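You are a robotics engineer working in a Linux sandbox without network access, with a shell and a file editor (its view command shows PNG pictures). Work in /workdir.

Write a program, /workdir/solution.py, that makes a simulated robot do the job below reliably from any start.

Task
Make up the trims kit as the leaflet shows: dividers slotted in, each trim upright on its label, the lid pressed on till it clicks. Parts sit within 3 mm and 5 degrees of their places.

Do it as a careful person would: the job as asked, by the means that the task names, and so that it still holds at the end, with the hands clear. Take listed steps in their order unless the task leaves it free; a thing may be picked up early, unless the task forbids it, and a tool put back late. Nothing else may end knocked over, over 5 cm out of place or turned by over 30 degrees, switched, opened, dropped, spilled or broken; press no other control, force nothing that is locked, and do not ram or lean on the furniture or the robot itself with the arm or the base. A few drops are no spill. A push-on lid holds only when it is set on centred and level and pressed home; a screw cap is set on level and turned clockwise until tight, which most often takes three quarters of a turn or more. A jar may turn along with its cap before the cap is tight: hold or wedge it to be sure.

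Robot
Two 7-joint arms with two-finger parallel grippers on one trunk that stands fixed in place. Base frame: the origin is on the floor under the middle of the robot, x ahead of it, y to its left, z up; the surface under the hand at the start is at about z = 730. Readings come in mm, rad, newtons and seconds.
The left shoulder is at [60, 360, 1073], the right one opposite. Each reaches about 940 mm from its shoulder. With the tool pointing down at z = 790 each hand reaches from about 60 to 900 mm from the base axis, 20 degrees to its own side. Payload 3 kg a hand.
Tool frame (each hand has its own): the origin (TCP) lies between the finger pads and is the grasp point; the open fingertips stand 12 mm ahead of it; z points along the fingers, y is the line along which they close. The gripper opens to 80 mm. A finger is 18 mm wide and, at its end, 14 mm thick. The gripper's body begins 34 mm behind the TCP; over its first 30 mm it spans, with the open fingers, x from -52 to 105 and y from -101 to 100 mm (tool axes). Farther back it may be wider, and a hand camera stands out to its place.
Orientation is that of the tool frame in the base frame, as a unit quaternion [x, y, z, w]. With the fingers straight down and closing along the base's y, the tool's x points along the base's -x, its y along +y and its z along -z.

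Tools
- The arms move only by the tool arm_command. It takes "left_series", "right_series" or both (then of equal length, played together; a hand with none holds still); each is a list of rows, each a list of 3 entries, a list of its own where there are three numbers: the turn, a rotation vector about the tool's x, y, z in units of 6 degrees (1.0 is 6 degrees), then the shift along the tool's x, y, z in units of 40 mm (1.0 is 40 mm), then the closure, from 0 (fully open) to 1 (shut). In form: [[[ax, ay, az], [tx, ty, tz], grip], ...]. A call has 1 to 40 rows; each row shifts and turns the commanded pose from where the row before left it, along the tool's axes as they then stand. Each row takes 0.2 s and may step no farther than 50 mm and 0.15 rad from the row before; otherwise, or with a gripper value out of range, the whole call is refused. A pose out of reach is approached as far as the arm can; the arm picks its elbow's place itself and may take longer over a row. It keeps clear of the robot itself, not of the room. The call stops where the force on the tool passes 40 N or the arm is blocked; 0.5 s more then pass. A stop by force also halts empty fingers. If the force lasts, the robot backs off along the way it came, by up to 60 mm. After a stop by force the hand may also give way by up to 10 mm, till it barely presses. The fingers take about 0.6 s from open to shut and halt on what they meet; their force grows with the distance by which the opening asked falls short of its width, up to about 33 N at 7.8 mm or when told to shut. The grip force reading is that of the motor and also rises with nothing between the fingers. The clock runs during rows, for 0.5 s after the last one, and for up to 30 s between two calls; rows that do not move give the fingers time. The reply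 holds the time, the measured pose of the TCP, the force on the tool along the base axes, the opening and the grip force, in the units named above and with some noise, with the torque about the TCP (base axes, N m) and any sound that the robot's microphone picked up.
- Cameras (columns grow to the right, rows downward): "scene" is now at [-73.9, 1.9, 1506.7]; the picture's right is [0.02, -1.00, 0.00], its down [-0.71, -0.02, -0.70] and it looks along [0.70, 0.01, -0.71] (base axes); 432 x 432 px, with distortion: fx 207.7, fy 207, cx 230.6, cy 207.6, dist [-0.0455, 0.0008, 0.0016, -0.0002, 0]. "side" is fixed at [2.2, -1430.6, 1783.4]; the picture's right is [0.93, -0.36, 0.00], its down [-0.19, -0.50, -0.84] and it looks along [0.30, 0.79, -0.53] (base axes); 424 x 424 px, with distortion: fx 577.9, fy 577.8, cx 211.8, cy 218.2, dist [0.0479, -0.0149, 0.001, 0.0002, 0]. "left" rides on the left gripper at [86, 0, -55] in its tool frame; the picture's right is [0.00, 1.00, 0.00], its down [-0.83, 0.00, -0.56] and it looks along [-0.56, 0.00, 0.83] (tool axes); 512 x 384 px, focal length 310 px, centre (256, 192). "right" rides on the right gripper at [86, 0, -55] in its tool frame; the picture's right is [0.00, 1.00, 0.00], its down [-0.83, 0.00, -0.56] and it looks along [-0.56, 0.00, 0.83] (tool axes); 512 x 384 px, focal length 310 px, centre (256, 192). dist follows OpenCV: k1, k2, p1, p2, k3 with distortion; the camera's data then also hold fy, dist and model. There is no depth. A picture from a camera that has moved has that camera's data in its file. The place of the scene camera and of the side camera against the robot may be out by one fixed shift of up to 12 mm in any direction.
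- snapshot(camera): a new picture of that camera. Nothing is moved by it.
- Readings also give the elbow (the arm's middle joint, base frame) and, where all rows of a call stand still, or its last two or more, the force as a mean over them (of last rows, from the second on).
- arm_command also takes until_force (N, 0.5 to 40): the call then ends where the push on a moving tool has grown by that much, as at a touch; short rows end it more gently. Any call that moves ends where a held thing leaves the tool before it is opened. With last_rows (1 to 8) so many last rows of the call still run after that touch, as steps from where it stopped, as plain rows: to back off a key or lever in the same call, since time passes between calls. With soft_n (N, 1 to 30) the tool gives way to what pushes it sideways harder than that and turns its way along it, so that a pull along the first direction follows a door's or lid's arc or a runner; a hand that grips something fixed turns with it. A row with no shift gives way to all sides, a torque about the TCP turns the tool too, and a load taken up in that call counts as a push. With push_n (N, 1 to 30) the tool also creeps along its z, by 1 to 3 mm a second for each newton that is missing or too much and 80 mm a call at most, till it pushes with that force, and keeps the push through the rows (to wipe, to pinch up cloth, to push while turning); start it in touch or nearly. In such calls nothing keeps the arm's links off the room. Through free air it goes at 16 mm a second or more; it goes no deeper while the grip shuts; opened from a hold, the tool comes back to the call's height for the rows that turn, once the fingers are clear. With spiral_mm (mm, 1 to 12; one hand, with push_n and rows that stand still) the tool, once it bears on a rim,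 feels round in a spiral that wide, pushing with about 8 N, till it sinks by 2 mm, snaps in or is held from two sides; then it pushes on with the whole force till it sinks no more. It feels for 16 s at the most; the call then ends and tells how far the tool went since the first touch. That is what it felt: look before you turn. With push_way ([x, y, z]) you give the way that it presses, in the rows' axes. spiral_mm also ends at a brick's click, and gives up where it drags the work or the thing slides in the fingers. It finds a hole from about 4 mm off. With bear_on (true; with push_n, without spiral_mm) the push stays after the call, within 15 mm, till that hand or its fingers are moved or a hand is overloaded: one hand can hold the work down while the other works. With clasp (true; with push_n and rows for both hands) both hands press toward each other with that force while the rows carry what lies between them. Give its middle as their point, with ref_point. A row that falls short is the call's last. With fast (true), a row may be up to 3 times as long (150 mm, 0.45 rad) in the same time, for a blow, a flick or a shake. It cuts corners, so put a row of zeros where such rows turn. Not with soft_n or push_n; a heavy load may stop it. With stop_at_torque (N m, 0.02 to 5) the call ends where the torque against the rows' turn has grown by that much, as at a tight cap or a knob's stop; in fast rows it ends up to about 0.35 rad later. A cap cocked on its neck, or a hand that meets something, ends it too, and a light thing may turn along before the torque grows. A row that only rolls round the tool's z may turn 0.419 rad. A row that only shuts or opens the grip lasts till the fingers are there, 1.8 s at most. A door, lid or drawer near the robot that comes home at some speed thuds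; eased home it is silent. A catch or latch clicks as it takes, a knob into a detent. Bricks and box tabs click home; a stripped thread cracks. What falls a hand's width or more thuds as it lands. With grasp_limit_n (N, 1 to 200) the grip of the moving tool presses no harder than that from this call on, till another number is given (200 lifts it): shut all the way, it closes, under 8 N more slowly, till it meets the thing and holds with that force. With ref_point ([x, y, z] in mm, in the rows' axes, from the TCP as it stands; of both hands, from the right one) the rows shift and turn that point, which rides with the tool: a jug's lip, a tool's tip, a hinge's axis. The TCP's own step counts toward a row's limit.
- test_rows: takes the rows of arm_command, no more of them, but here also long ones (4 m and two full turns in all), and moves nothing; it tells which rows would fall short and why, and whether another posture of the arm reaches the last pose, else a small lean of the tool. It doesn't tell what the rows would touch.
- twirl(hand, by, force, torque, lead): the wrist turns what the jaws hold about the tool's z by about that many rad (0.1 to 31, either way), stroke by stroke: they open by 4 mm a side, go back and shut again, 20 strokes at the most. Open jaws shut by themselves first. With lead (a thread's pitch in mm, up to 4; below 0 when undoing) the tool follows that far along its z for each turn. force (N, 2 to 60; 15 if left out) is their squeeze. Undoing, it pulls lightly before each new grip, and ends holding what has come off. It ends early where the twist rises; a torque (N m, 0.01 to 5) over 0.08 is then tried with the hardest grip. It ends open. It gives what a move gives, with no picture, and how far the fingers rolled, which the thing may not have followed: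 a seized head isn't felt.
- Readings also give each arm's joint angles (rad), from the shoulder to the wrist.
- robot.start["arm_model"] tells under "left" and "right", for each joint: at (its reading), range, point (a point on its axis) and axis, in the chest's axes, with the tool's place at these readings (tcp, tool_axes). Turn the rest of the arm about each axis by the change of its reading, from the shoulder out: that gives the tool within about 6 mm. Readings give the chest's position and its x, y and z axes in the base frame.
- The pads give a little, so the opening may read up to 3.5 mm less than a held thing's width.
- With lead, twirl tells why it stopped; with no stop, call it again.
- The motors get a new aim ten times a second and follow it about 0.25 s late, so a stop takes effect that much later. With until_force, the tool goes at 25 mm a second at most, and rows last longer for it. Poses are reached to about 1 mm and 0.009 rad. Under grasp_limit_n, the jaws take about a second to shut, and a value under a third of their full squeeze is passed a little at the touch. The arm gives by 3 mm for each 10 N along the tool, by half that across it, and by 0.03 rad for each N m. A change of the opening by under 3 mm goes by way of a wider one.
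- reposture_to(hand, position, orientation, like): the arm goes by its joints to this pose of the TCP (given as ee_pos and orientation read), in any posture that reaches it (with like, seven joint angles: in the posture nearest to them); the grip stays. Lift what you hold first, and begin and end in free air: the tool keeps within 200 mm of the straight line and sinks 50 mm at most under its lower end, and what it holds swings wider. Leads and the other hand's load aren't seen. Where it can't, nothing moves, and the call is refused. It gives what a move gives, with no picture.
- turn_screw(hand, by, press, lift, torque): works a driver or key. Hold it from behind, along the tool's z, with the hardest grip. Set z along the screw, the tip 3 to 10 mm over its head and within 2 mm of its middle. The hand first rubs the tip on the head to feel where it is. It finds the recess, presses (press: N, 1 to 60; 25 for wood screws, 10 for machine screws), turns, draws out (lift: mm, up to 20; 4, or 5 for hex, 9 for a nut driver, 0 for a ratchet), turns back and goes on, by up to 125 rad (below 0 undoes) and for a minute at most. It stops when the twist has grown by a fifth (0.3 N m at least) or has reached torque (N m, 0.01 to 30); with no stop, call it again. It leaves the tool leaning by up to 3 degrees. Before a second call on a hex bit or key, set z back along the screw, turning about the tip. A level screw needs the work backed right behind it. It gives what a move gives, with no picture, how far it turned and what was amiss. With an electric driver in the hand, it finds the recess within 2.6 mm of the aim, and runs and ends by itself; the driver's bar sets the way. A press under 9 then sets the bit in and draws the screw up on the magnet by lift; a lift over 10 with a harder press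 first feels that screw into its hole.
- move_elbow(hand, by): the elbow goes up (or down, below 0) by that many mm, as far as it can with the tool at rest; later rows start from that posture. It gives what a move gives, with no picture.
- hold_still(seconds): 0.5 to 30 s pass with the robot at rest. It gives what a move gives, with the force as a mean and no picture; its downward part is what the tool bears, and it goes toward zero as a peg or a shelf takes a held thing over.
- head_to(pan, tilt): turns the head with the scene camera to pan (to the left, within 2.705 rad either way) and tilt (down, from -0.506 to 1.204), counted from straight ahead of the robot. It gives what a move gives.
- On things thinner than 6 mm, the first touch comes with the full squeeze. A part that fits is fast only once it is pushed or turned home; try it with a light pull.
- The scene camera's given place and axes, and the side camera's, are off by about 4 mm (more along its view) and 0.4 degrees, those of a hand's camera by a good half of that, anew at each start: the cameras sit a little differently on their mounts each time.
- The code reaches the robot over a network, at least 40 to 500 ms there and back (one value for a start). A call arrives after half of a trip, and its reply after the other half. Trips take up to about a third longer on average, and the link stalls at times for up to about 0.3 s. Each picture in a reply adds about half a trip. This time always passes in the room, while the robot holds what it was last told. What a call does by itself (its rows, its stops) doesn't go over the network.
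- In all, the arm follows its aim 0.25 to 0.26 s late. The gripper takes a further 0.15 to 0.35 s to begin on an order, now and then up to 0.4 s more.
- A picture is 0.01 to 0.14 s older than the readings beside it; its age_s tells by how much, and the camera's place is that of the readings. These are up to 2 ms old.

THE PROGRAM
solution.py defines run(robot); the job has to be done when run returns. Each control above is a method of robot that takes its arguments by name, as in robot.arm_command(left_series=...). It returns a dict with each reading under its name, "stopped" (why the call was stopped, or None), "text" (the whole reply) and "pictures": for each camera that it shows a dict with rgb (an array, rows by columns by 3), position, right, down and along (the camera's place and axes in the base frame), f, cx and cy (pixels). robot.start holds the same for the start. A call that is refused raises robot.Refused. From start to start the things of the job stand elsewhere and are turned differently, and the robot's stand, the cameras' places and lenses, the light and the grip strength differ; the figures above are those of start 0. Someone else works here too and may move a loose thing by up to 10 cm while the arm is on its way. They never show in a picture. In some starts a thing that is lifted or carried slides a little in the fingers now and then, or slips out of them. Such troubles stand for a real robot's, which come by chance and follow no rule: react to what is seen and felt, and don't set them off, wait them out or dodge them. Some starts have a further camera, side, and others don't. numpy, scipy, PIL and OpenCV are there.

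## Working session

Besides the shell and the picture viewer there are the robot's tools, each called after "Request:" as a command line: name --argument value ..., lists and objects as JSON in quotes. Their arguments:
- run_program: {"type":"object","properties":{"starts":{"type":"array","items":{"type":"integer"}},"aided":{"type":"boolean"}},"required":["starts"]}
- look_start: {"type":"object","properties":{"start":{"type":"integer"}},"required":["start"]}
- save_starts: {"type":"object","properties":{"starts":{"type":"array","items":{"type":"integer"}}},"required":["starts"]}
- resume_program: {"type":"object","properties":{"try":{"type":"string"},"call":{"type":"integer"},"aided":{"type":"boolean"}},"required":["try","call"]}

Start 0 reads:
t: 0.0
left_ee_pos: [479.5, 326.8, 1053.3]
left_orientation: [0.0, 1.0, 0.0, 0.0]
left_force: [0.2, -0.1, -0.4]
left_moment: [0.02, 0.0, 0.01]
left_finger_gap: 80.0
left_gripper_force: 0.0
left_joint angles: [-0.017, -0.365, 0.093, 2.503, 0.038, 1.002, 0.049]
left_elbow: [26.2, 353.5, 1399.0]
right_ee_pos: [491.2, -175.4, 997.7]
right_orientation: [0.0, 1.0, 0.0, 0.0]
right_force: [-0.4, -0.5, 0.0]
right_moment: [0.04, 0.0, -0.01]
right_finger_gap: 79.9
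right_gripper_force: 0.1
right_joint angles: [0.302, -0.138, 0.101, 2.431, 0.019, 0.846, 0.389]
right_elbow: [91.3, -340.7, 1399.8]
chest position: [0.1, 0.2, 1073.1]
chest axes: [[1.0, 0.0004, 0.0], [-0.0004, 1.0, 0.0], [0.0, 0.0, 1.0]]
head pan, tilt: [0.021, 0.796]
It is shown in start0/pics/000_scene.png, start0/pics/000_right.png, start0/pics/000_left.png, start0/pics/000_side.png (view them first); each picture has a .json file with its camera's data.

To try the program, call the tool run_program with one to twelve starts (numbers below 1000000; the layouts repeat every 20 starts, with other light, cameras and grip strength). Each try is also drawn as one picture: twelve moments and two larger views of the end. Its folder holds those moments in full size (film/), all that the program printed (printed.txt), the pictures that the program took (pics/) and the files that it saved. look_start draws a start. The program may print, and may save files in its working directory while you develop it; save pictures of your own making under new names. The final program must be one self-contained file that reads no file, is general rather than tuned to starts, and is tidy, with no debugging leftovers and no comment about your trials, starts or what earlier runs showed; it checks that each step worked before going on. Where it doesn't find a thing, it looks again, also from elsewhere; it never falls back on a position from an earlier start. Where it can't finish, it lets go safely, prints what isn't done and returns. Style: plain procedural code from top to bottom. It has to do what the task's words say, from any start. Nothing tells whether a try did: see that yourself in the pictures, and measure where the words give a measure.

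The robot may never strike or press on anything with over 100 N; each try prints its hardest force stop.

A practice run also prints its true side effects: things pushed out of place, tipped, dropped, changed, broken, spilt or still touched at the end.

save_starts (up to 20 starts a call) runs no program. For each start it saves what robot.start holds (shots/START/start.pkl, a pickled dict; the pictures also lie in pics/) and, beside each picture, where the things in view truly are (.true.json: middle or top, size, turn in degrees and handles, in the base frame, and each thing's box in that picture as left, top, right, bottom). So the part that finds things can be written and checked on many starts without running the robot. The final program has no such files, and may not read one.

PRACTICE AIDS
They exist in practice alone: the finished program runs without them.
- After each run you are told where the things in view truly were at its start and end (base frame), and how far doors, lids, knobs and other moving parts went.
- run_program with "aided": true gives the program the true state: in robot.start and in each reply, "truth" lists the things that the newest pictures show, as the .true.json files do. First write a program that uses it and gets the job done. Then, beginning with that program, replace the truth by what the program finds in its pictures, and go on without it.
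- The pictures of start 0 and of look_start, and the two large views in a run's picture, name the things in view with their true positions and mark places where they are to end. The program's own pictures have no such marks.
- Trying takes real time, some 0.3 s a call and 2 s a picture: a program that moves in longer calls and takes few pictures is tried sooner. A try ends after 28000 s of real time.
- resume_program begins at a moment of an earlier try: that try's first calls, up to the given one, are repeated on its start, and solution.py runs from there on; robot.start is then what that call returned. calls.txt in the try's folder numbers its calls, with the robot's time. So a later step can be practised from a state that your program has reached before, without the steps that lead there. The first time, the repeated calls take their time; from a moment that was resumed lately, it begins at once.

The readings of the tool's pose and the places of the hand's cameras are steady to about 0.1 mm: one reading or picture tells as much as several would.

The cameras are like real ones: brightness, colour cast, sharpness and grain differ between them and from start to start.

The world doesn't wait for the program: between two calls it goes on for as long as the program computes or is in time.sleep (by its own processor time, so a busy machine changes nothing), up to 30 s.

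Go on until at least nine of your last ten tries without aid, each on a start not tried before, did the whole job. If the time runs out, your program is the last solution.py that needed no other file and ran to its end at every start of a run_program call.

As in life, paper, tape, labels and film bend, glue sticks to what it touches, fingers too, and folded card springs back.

```bash
cd /workdir; ls -laR . | head -50; for f in start0/pics/*.json; do echo $f; cat $f; echo; done; nproc; free -g; python3 -c "import cv2, scipy, numpy; print(cv2.__version__, scipy.__version__, numpy.__version__)"
```

```text
.:
total 16
drwxr-xr-x  4 agent agent 4096 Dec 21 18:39 .
drwxr-xr-x 22 root  root  4096 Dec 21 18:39 ..
drwxr-xr-x  2 agent agent 4096 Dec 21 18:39 pics
drwxr-xr-x  3 agent agent 4096 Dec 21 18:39 start0

./pics:
total 8
drwxr-xr-x 2 agent agent 4096 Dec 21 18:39 .
drwxr-xr-x 4 agent agent 4096 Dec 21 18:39 ..

./start0:
total 12
drwxr-xr-x 3 agent agent 4096 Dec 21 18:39 .
drwxr-xr-x 4 agent agent 4096 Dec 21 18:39 ..
drwxr-xr-x 2 agent agent 4096 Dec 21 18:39 pics

./start0/pics:
total 1032
drwxr-xr-x 2 agent agent   4096 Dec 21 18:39 .
drwxr-xr-x 3 agent agent   4096 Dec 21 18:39 ..
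-rw-r--r-- 1 agent agent    195 Jan  1  1970 000_left.json
-rw-r--r-- 1 agent agent 255251 Jan  1  1970 000_left.png
-rw-r--r-- 1 agent agent    196 Jan  1  1970 000_right.json
-rw-r--r-- 1 agent agent 249226 Jan  1  1970 000_right.png
-rw-r--r-- 1 agent agent    272 Jan  1  1970 000_scene.json
-rw-r--r-- 1 agent agent 250861 Jan  1  1970 000_scene.png
-rw-r--r-- 1 agent agent    272 Jan  1  1970 000_side.json
-rw-r--r-- 1 agent agent 269707 Jan  1  1970 000_side.png
start0/pics/000_left.json
{"position": [394.0, 326.3, 1107.1], "right": [-0.0001, 1.0, -0.0005], "down": [0.8259, 0.0004, 0.5638], "along": [0.5638, -0.0003, -0.8259], "f": 309.7, "cx": 256.0, "cy": 192.0, "age_s": 0.018}
start0/pics/000_right.json
{"position": [406.0, -174.4, 1052.7], "right": [-0.0001, 1.0, -0.0005], "down": [0.8259, 0.0004, 0.5639], "along": [0.5639, -0.0003, -0.8259], "f": 309.7, "cx": 256.0, "cy": 192.0, "age_s": 0.019}
start0/pics/000_scene.json
{"position": [-73.9, 1.9, 1506.7], "right": [0.0214, -0.9998, 0.0], "down": [-0.7144, -0.0153, -0.6996], "along": [0.6994, 0.015, -0.7145], "f": 207.7, "cx": 230.6, "cy": 207.6, "fy": 207.0, "dist": [-0.0455, 0.0008, 0.0016, -0.0002, 0], "model": "radial", "age_s": 0.035}
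start0/pics/000_side.json
{"position": [2.2, -1430.6, 1783.4], "right": [0.9328, -0.3604, 0.0], "down": [-0.1927, -0.4989, -0.845], "along": [0.3045, 0.7882, -0.5348], "f": 577.9, "cx": 211.8, "cy": 218.2, "fy": 577.8, "dist": [0.0479, -0.0149, 0.001, 0.0002, 0], "model": "radial", "age_s": 0.019}
2
               total        used        free      shared  buff/cache   available
Mem:               3           0           3           0           0           3
Swap:              0           0           0
4.12.0 1.16.1 2.3.5
```

View /workdir/start0/pics/000_scene.png

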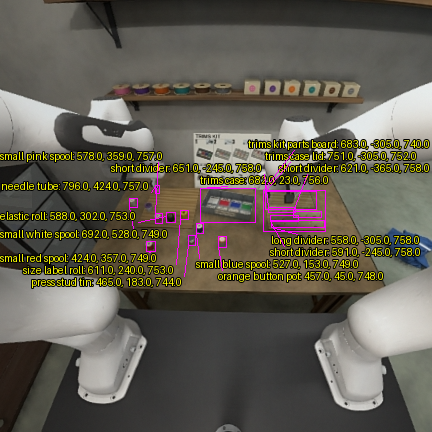

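View /workdir/start0/pics/000_right.png

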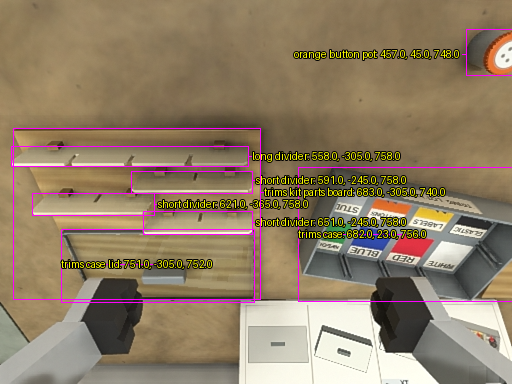

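View /workdir/start0/pics/000_left.png

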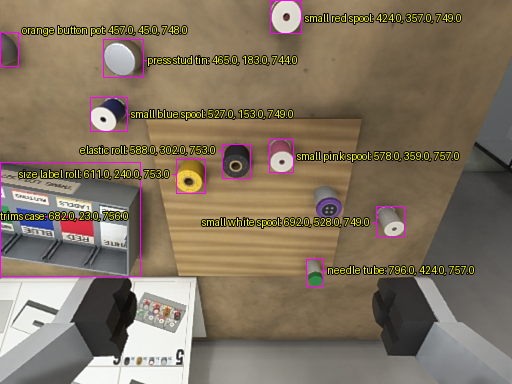

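View /workdir/start0/pics/000_side.png

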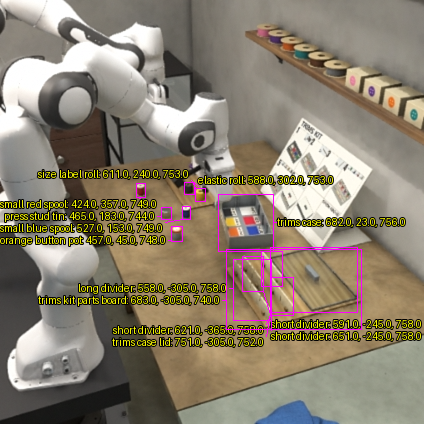

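Request:
save_starts --starts '[0,1,2,3,4,5,6,7,8,9,10,11,12,13,14,15,16,17,18,19]'

```text
shots/0: start.pkl, pics/000_scene.true.json, pics/000_right.true.json, pics/000_left.true.json, pics/000_side.true.json
shots/1: start.pkl, pics/000_scene.true.json, pics/000_right.true.json, pics/000_left.true.json, pics/000_side.true.json
shots/2: start.pkl, pics/000_scene.true.json, pics/000_right.true.json, pics/000_left.true.json, pics/000_side.true.json
shots/3: start.pkl, pics/000_scene.true.json, pics/000_right.true.json, pics/000_left.true.json, pics/000_side.true.json
shots/4: start.pkl, pics/000_scene.true.json, pics/000_right.true.json, pics/000_left.true.json, pics/000_side.true.json
shots/5: start.pkl, pics/000_scene.true.json, pics/000_right.true.json, pics/000_left.true.json, pics/000_side.true.json
shots/6: start.pkl, pics/000_scene.true.json, pics/000_right.true.json, pics/000_left.true.json, pics/000_side.true.json
shots/7: start.pkl, pics/000_scene.true.json, pics/000_right.true.json, pics/000_left.true.json, pics/000_side.true.json
shots/8: start.pkl, pics/000_scene.true.json, pics/000_right.true.json, pics/000_left.true.json, pics/000_side.true.json
shots/9: start.pkl, pics/000_scene.true.json, pics/000_right.true.json, pics/000_left.true.json, pics/000_side.true.json
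shots/10: start.pkl, pics/000_scene.true.json, pics/000_right.true.json, pics/000_left.true.json, pics/000_side.true.json
shots/11: start.pkl, pics/000_scene.true.json, pics/000_right.true.json, pics/000_left.true.json, pics/000_side.true.json
shots/12: start.pkl, pics/000_scene.true.json, pics/000_right.true.json, pics/000_left.true.json, pics/000_side.true.json
shots/13: start.pkl, pics/000_scene.true.json, pics/000_right.true.json, pics/000_left.true.json, pics/000_side.true.json
shots/14: start.pkl, pics/000_scene.true.json, pics/000_right.true.json, pics/000_left.true.json, pics/000_side.true.json
shots/15: start.pkl, pics/000_scene.true.json, pics/000_right.true.json, pics/000_left.true.json, pics/000_side.true.json
shots/16: start.pkl, pics/000_scene.true.json, pics/000_right.true.json, pics/000_left.true.json, pics/000_side.true.json
shots/17: start.pkl, pics/000_scene.true.json, pics/000_right.true.json, pics/000_left.true.json, pics/000_side.true.json
shots/18: start.pkl, pics/000_scene.true.json, pics/000_right.true.json, pics/000_left.true.json, pics/000_side.true.json
shots/19: start.pkl, pics/000_scene.true.json, pics/000_right.true.json, pics/000_left.true.json, pics/000_side.true.json
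```

```bash
cd /workdir; ls -la shots/0 shots/0/pics; cat shots/0/pics/000_scene.true.json; echo; python3 -c "
import pickle
d=pickle.load(open('shots/0/start.pkl','rb'))
for k,v in d.items():
    if k=='pictures':
        for c,p in v.items():
            print(c,{a:(b if a!='rgb' else b.shape) for a,b in p.items()})
    else: print(k,':',v)
"
```

```text
shots/0:
total 2244
drwxr-xr-x  3 agent agent    4096 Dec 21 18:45 .
drwxr-xr-x 22 agent agent    4096 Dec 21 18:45 ..
drwxr-xr-x  2 agent agent    4096 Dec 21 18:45 pics
-rw-r--r--  1 agent agent 2284164 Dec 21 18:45 start.pkl

shots/0/pics:
total 1012
drwxr-xr-x 2 agent agent   4096 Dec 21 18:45 .
drwxr-xr-x 3 agent agent   4096 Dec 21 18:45 ..
-rw-r--r-- 1 agent agent    195 Jan  1  1970 000_left.json
-rw-r--r-- 1 agent agent 246192 Jan  1  1970 000_left.png
-rw-r--r-- 1 agent agent   2624 Jan  1  1970 000_left.true.json
-rw-r--r-- 1 agent agent    196 Jan  1  1970 000_right.json
-rw-r--r-- 1 agent agent 248517 Jan  1  1970 000_right.png
-rw-r--r-- 1 agent agent   2574 Jan  1  1970 000_right.true.json
-rw-r--r-- 1 agent agent    272 Jan  1  1970 000_scene.json
-rw-r--r-- 1 agent agent 235526 Jan  1  1970 000_scene.png
-rw-r--r-- 1 agent agent   2812 Jan  1  1970 000_scene.true.json
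-rw-r--r-- 1 agent agent    272 Jan  1  1970 000_side.json
-rw-r--r-- 1 agent agent 254902 Jan  1  1970 000_side.png
-rw-r--r-- 1 agent agent   2725 Jan  1  1970 000_side.true.json
{"time_s": 0.0, "things": [{"name": "trims case", "centre": [682.0, 23.0, 756.0], "size": [250.0, 138.0, 52.0], "yaw": -103.0, "tilt": 0, "foot_top_z": [730.0, 782.0], "box": [200, 188, 255, 222]}, {"name": "long divider", "centre": [558.0, -305.0, 758.0], "size": [242.0, 3.0, 40.0], "yaw": -90.0, "tilt": 0, "foot_top_z": [738.0, 778.0], "box": [271, 220, 324, 227]}, {"name": "short divider", "centre": [591.0, -245.0, 758.0], "size": [130.0, 3.0, 40.0], "yaw": -90.0, "tilt": 0, "foot_top_z": [738.0, 778.0], "box": [270, 215, 298, 221]}, {"name": "short divider", "centre": [621.0, -365.0, 758.0], "size": [130.0, 3.0, 40.0], "yaw": -90.0, "tilt": 0, "foot_top_z": [738.0, 778.0], "box": [293, 211, 321, 217]}, {"name": "short divider", "centre": [651.0, -245.0, 758.0], "size": [130.0, 3.0, 40.0], "yaw": -90.0, "tilt": 0, "foot_top_z": [738.0, 778.0], "box": [268, 207, 295, 212]}, {"name": "small white spool", "centre": [692.0, 528.0, 749.0], "size": [28.0, 28.0, 38.0], "yaw": -12.0, "tilt": 0, "foot_top_z": [730.0, 768.0], "box": [129, 198, 137, 207]}, {"name": "small red spool", "centre": [424.0, 357.0, 749.0], "size": [28.0, 28.0, 38.0], "yaw": 51.0, "tilt": 0, "foot_top_z": [730.0, 768.0], "box": [146, 241, 155, 251]}, {"name": "small blue spool", "centre": [527.0, 153.0, 749.0], "size": [28.0, 28.0, 38.0], "yaw": -122.0, "tilt": 0, "foot_top_z": [730.0, 768.0], "box": [196, 223, 203, 233]}, {"name": "needle tube", "centre": [796.0, 424.0, 757.0], "size": [24.0, 24.0, 39.0], "yaw": -8.0, "tilt": 0, "foot_top_z": [738.0, 777.0], "box": [155, 185, 159, 193]}, {"name": "elastic roll", "centre": [588.0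, 302.0, 753.0], "size": [34.0, 34.0, 30.0], "yaw": 144.0, "tilt": 0, "foot_top_z": [738.0, 768.0], "box": [166, 212, 175, 222]}, {"name": "size label roll", "centre": [611.0, 240.0, 753.0], "size": [34.0, 34.0, 30.0], "yaw": -127.0, "tilt": 0, "foot_top_z": [738.0, 768.0], "box": [180, 210, 188, 219]}, {"name": "orange button pot", "centre": [457.0, 45.0, 748.0], "size": [34.0, 34.0, 36.0], "yaw": -124.0, "tilt": 0, "foot_top_z": [730.0, 766.0], "box": [218, 236, 226, 247]}, {"name": "press stud tin", "centre": [465.0, 183.0, 744.0], "size": [34.0, 34.0, 28.0], "yaw": -36.0, "tilt": 0, "foot_top_z": [730.0, 758.0], "box": [188, 235, 195, 245]}, {"name": "trims case lid", "centre": [751.0, -305.0, 752.0], "size": [255.0, 143.0, 28.0], "yaw": -90.0, "tilt": 0, "foot_top_z": [738.0, 766.0], "box": [265, 191, 316, 209]}, {"name": "small pink spool", "centre": [578.0, 359.0, 757.0], "size": [28.0, 28.0, 38.0], "yaw": -90.0, "tilt": 0, "foot_top_z": [738.0, 776.0], "box": [155, 213, 162, 223]}, {"name": "trims kit parts board", "centre": [683.0, -305.0, 740.0], "size": [270.0, 290.0, 20.0], "yaw": -90.0, "tilt": 0, "foot_top_z": [730.0, 750.0], "box": [263, 190, 325, 231]}]}
stopped : None
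text : t: 0.0
left_ee_pos: [479.5, 326.8, 1053.3]
left_orientation: [0.0, 1.0, 0.0, 0.0]
left_force: [0.2, -0.1, -0.4]
left_moment: [0.02, 0.0, 0.01]
left_finger_gap: 80.0
left_gripper_force: 0.0
left_joint angles: [-0.017, -0.365, 0.093, 2.503, 0.038, 1.002, 0.049]
left_elbow: [26.2, 353.5, 1399.0]
right_ee_pos: [491.2, -175.4, 997.7]
right_orientation: [0.0, 1.0, 0.0, 0.0]
right_force: [-0.4, -0.5, 0.0]
right_moment: [0.04, 0.0, -0.01]
right_finger_gap: 79.9
right_gripper_force: 0.1
right_joint angles: [0.302, -0.138, 0.101, 2.431, 0.019, 0.846, 0.389]
right_elbow: [91.3, -340.7, 1399.8]
chest position: [0.1, 0.2, 1073.1]
chest axes: [[1.0, 0.0004, 0.0], [-0.0004, 1.0, 0.0], [0.0, 0.0, 1.0]]
head pan, tilt: [0.021, 0.796]
t : 0.0
left_ee_pos : [479.5, 326.8, 1053.3]
left_orientation : [0.0, 1.0, 0.0, 0.0]
left_force : [0.2, -0.1, -0.4]
left_moment : [0.02, 0.0, 0.01]
left_finger_gap : 80.0
left_gripper_force : 0.0
left_joint angles : [-0.017, -0.365, 0.093, 2.503, 0.038, 1.002, 0.049]
left_elbow : [26.2, 353.5, 1399.0]
right_ee_pos : [491.2, -175.4, 997.7]
right_orientation : [0.0, 1.0, 0.0, 0.0]
right_force : [-0.4, -0.5, 0.0]
right_moment : [0.04, 0.0, -0.01]
right_finger_gap : 79.9
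right_gripper_force : 0.1
right_joint angles : [0.302, -0.138, 0.101, 2.431, 0.019, 0.846, 0.389]
right_elbow : [91.3, -340.7, 1399.8]
chest position : [0.1, 0.2, 1073.1]
chest axes : [[1.0, 0.0004, 0.0], [-0.0004, 1.0, 0.0], [0.0, 0.0, 1.0]]
head pan, tilt : [0.021, 0.796]
scene {'position': array([ -73.9,    1.9, 1506.7]), 'right': array([ 0.0214, -0.9998,  0.    ]), 'down': array([-0.7144, -0.0153, -0.6996]), 'along': array([ 0.6994,  0.015 , -0.7145]), 'f': 207.7, 'cx': 230.6, 'cy': 207.6, 'fy': 207.0, 'dist': array([-0.0455,  0.0008,  0.0016, -0.0002,  0.    ]), 'model': 'radial', 'age_s': 0.035, 'rgb': (432, 432, 3)}
right {'position': array([ 406. , -174.4, 1052.7]), 'right': array([-1.e-04,  1.e+00, -5.e-04]), 'down': array([8.259e-01, 4.000e-04, 5.639e-01]), 'along': array([ 5.639e-01, -3.000e-04, -8.259e-01]), 'f': 309.7, 'cx': 256.0, 'cy': 192.0, 'age_s': 0.019, 'rgb': (384, 512, 3)}
left {'position': array([ 394. ,  326.3, 1107.1]), 'right': array([-1.e-04,  1.e+00, -5.e-04]), 'down': array([8.259e-01, 4.000e-04, 5.638e-01]), 'along': array([ 5.638e-01, -3.000e-04, -8.259e-01]), 'f': 309.7, 'cx': 256.0, 'cy': 192.0, 'age_s': 0.018, 'rgb': (384, 512, 3)}
side {'position': array([    2.2, -1430.6,  1783.4]), 'right': array([ 0.9328, -0.3604,  0.    ]), 'down': array([-0.1927, -0.4989, -0.845 ]), 'along': array([ 0.3045,  0.7882, -0.5348]), 'f': 577.9, 'cx': 211.8, 'cy': 218.2, 'fy': 577.8, 'dist': array([ 0.0479, -0.0149,  0.001 ,  0.0002,  0.    ]), 'model': 'radial', 'age_s': 0.019, 'rgb': (424, 424, 3)}
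arm_model : {'left': {'at': [-0.01693, -0.3639, 0.09198, 2.5021, 0.03875, 1.00234, 0.04852], 'range': [[-2.86234, 2.86234], [-1.72788, 1.72788], [-2.86234, 2.86234], [0.10472, 3.03687], [-2.86234, 2.86234], [-0.57596, 3.12414], [-3.64774, 2.07694]], 'point': [[60.0, 360.0, 0.0], [60.0, 360.0, 0.0], [-52.5, 358.1, 295.3], [24.4, 351.8, 324.5], [391.8, 330.9, 187.3], [391.8, 330.9, 187.3], [479.7, 326.7, 80.3]], 'axis': [[0.0, 0.0, -1.0], [-0.0169, 0.9999, 0.0], [0.3559, 0.006, -0.9345], [0.069, 0.9971, 0.0327], [-0.8418, 0.0406, 0.5383], [0.0482, 0.9988, 0.0], [0.0, 0.0, 1.0]], 'slides': [False, False, False, False, False, False, False], 'tcp': [479.7, 326.7, -19.7], 'tool_axes': [[-1.0, -0.0003, 0.0], [-0.0003, 1.0, 0.0], [0.0, 0.0, -1.0]]}, 'right': {'at': [0.30107, -0.13788, 0.1021, 2.43194, 0.01868, 0.84683, 0.38956], 'range': [[-2.86234, 2.86234], [-1.72788, 1.72788], [-2.86234, 2.86234], [0.10472, 3.03687], [-2.86234, 2.86234], [-0.57596, 3.12414], [-3.64774, 2.07694]], 'point': [[60.0, -360.0, 0.0], [60.0, -360.0, 0.0], [18.5, -372.9, 313.0], [93.7, -340.7, 324.3], [409.7, -209.2, 131.7], [409.7, -209.2, 131.7], [491.1, -175.7, 24.7]], 'axis': [[0.0, 0.0, 1.0], [-0.2966, 0.955, 0.0], [-0.1312, -0.0407, 0.9905], [-0.3915, 0.9201, -0.014], [0.693, 0.2848, -0.6624], [-0.3801, 0.925, 0.0], [0.0, 0.0001, -1.0]], 'slides': [False, False, False, False, False, False, False], 'tcp': [491.1, -175.7, -75.3], 'tool_axes': [[-1.0, -0.0003, 0.0], [-0.0003, 1.0, 0.0001], [0.0, 0.0001, -1.0]]}}
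```

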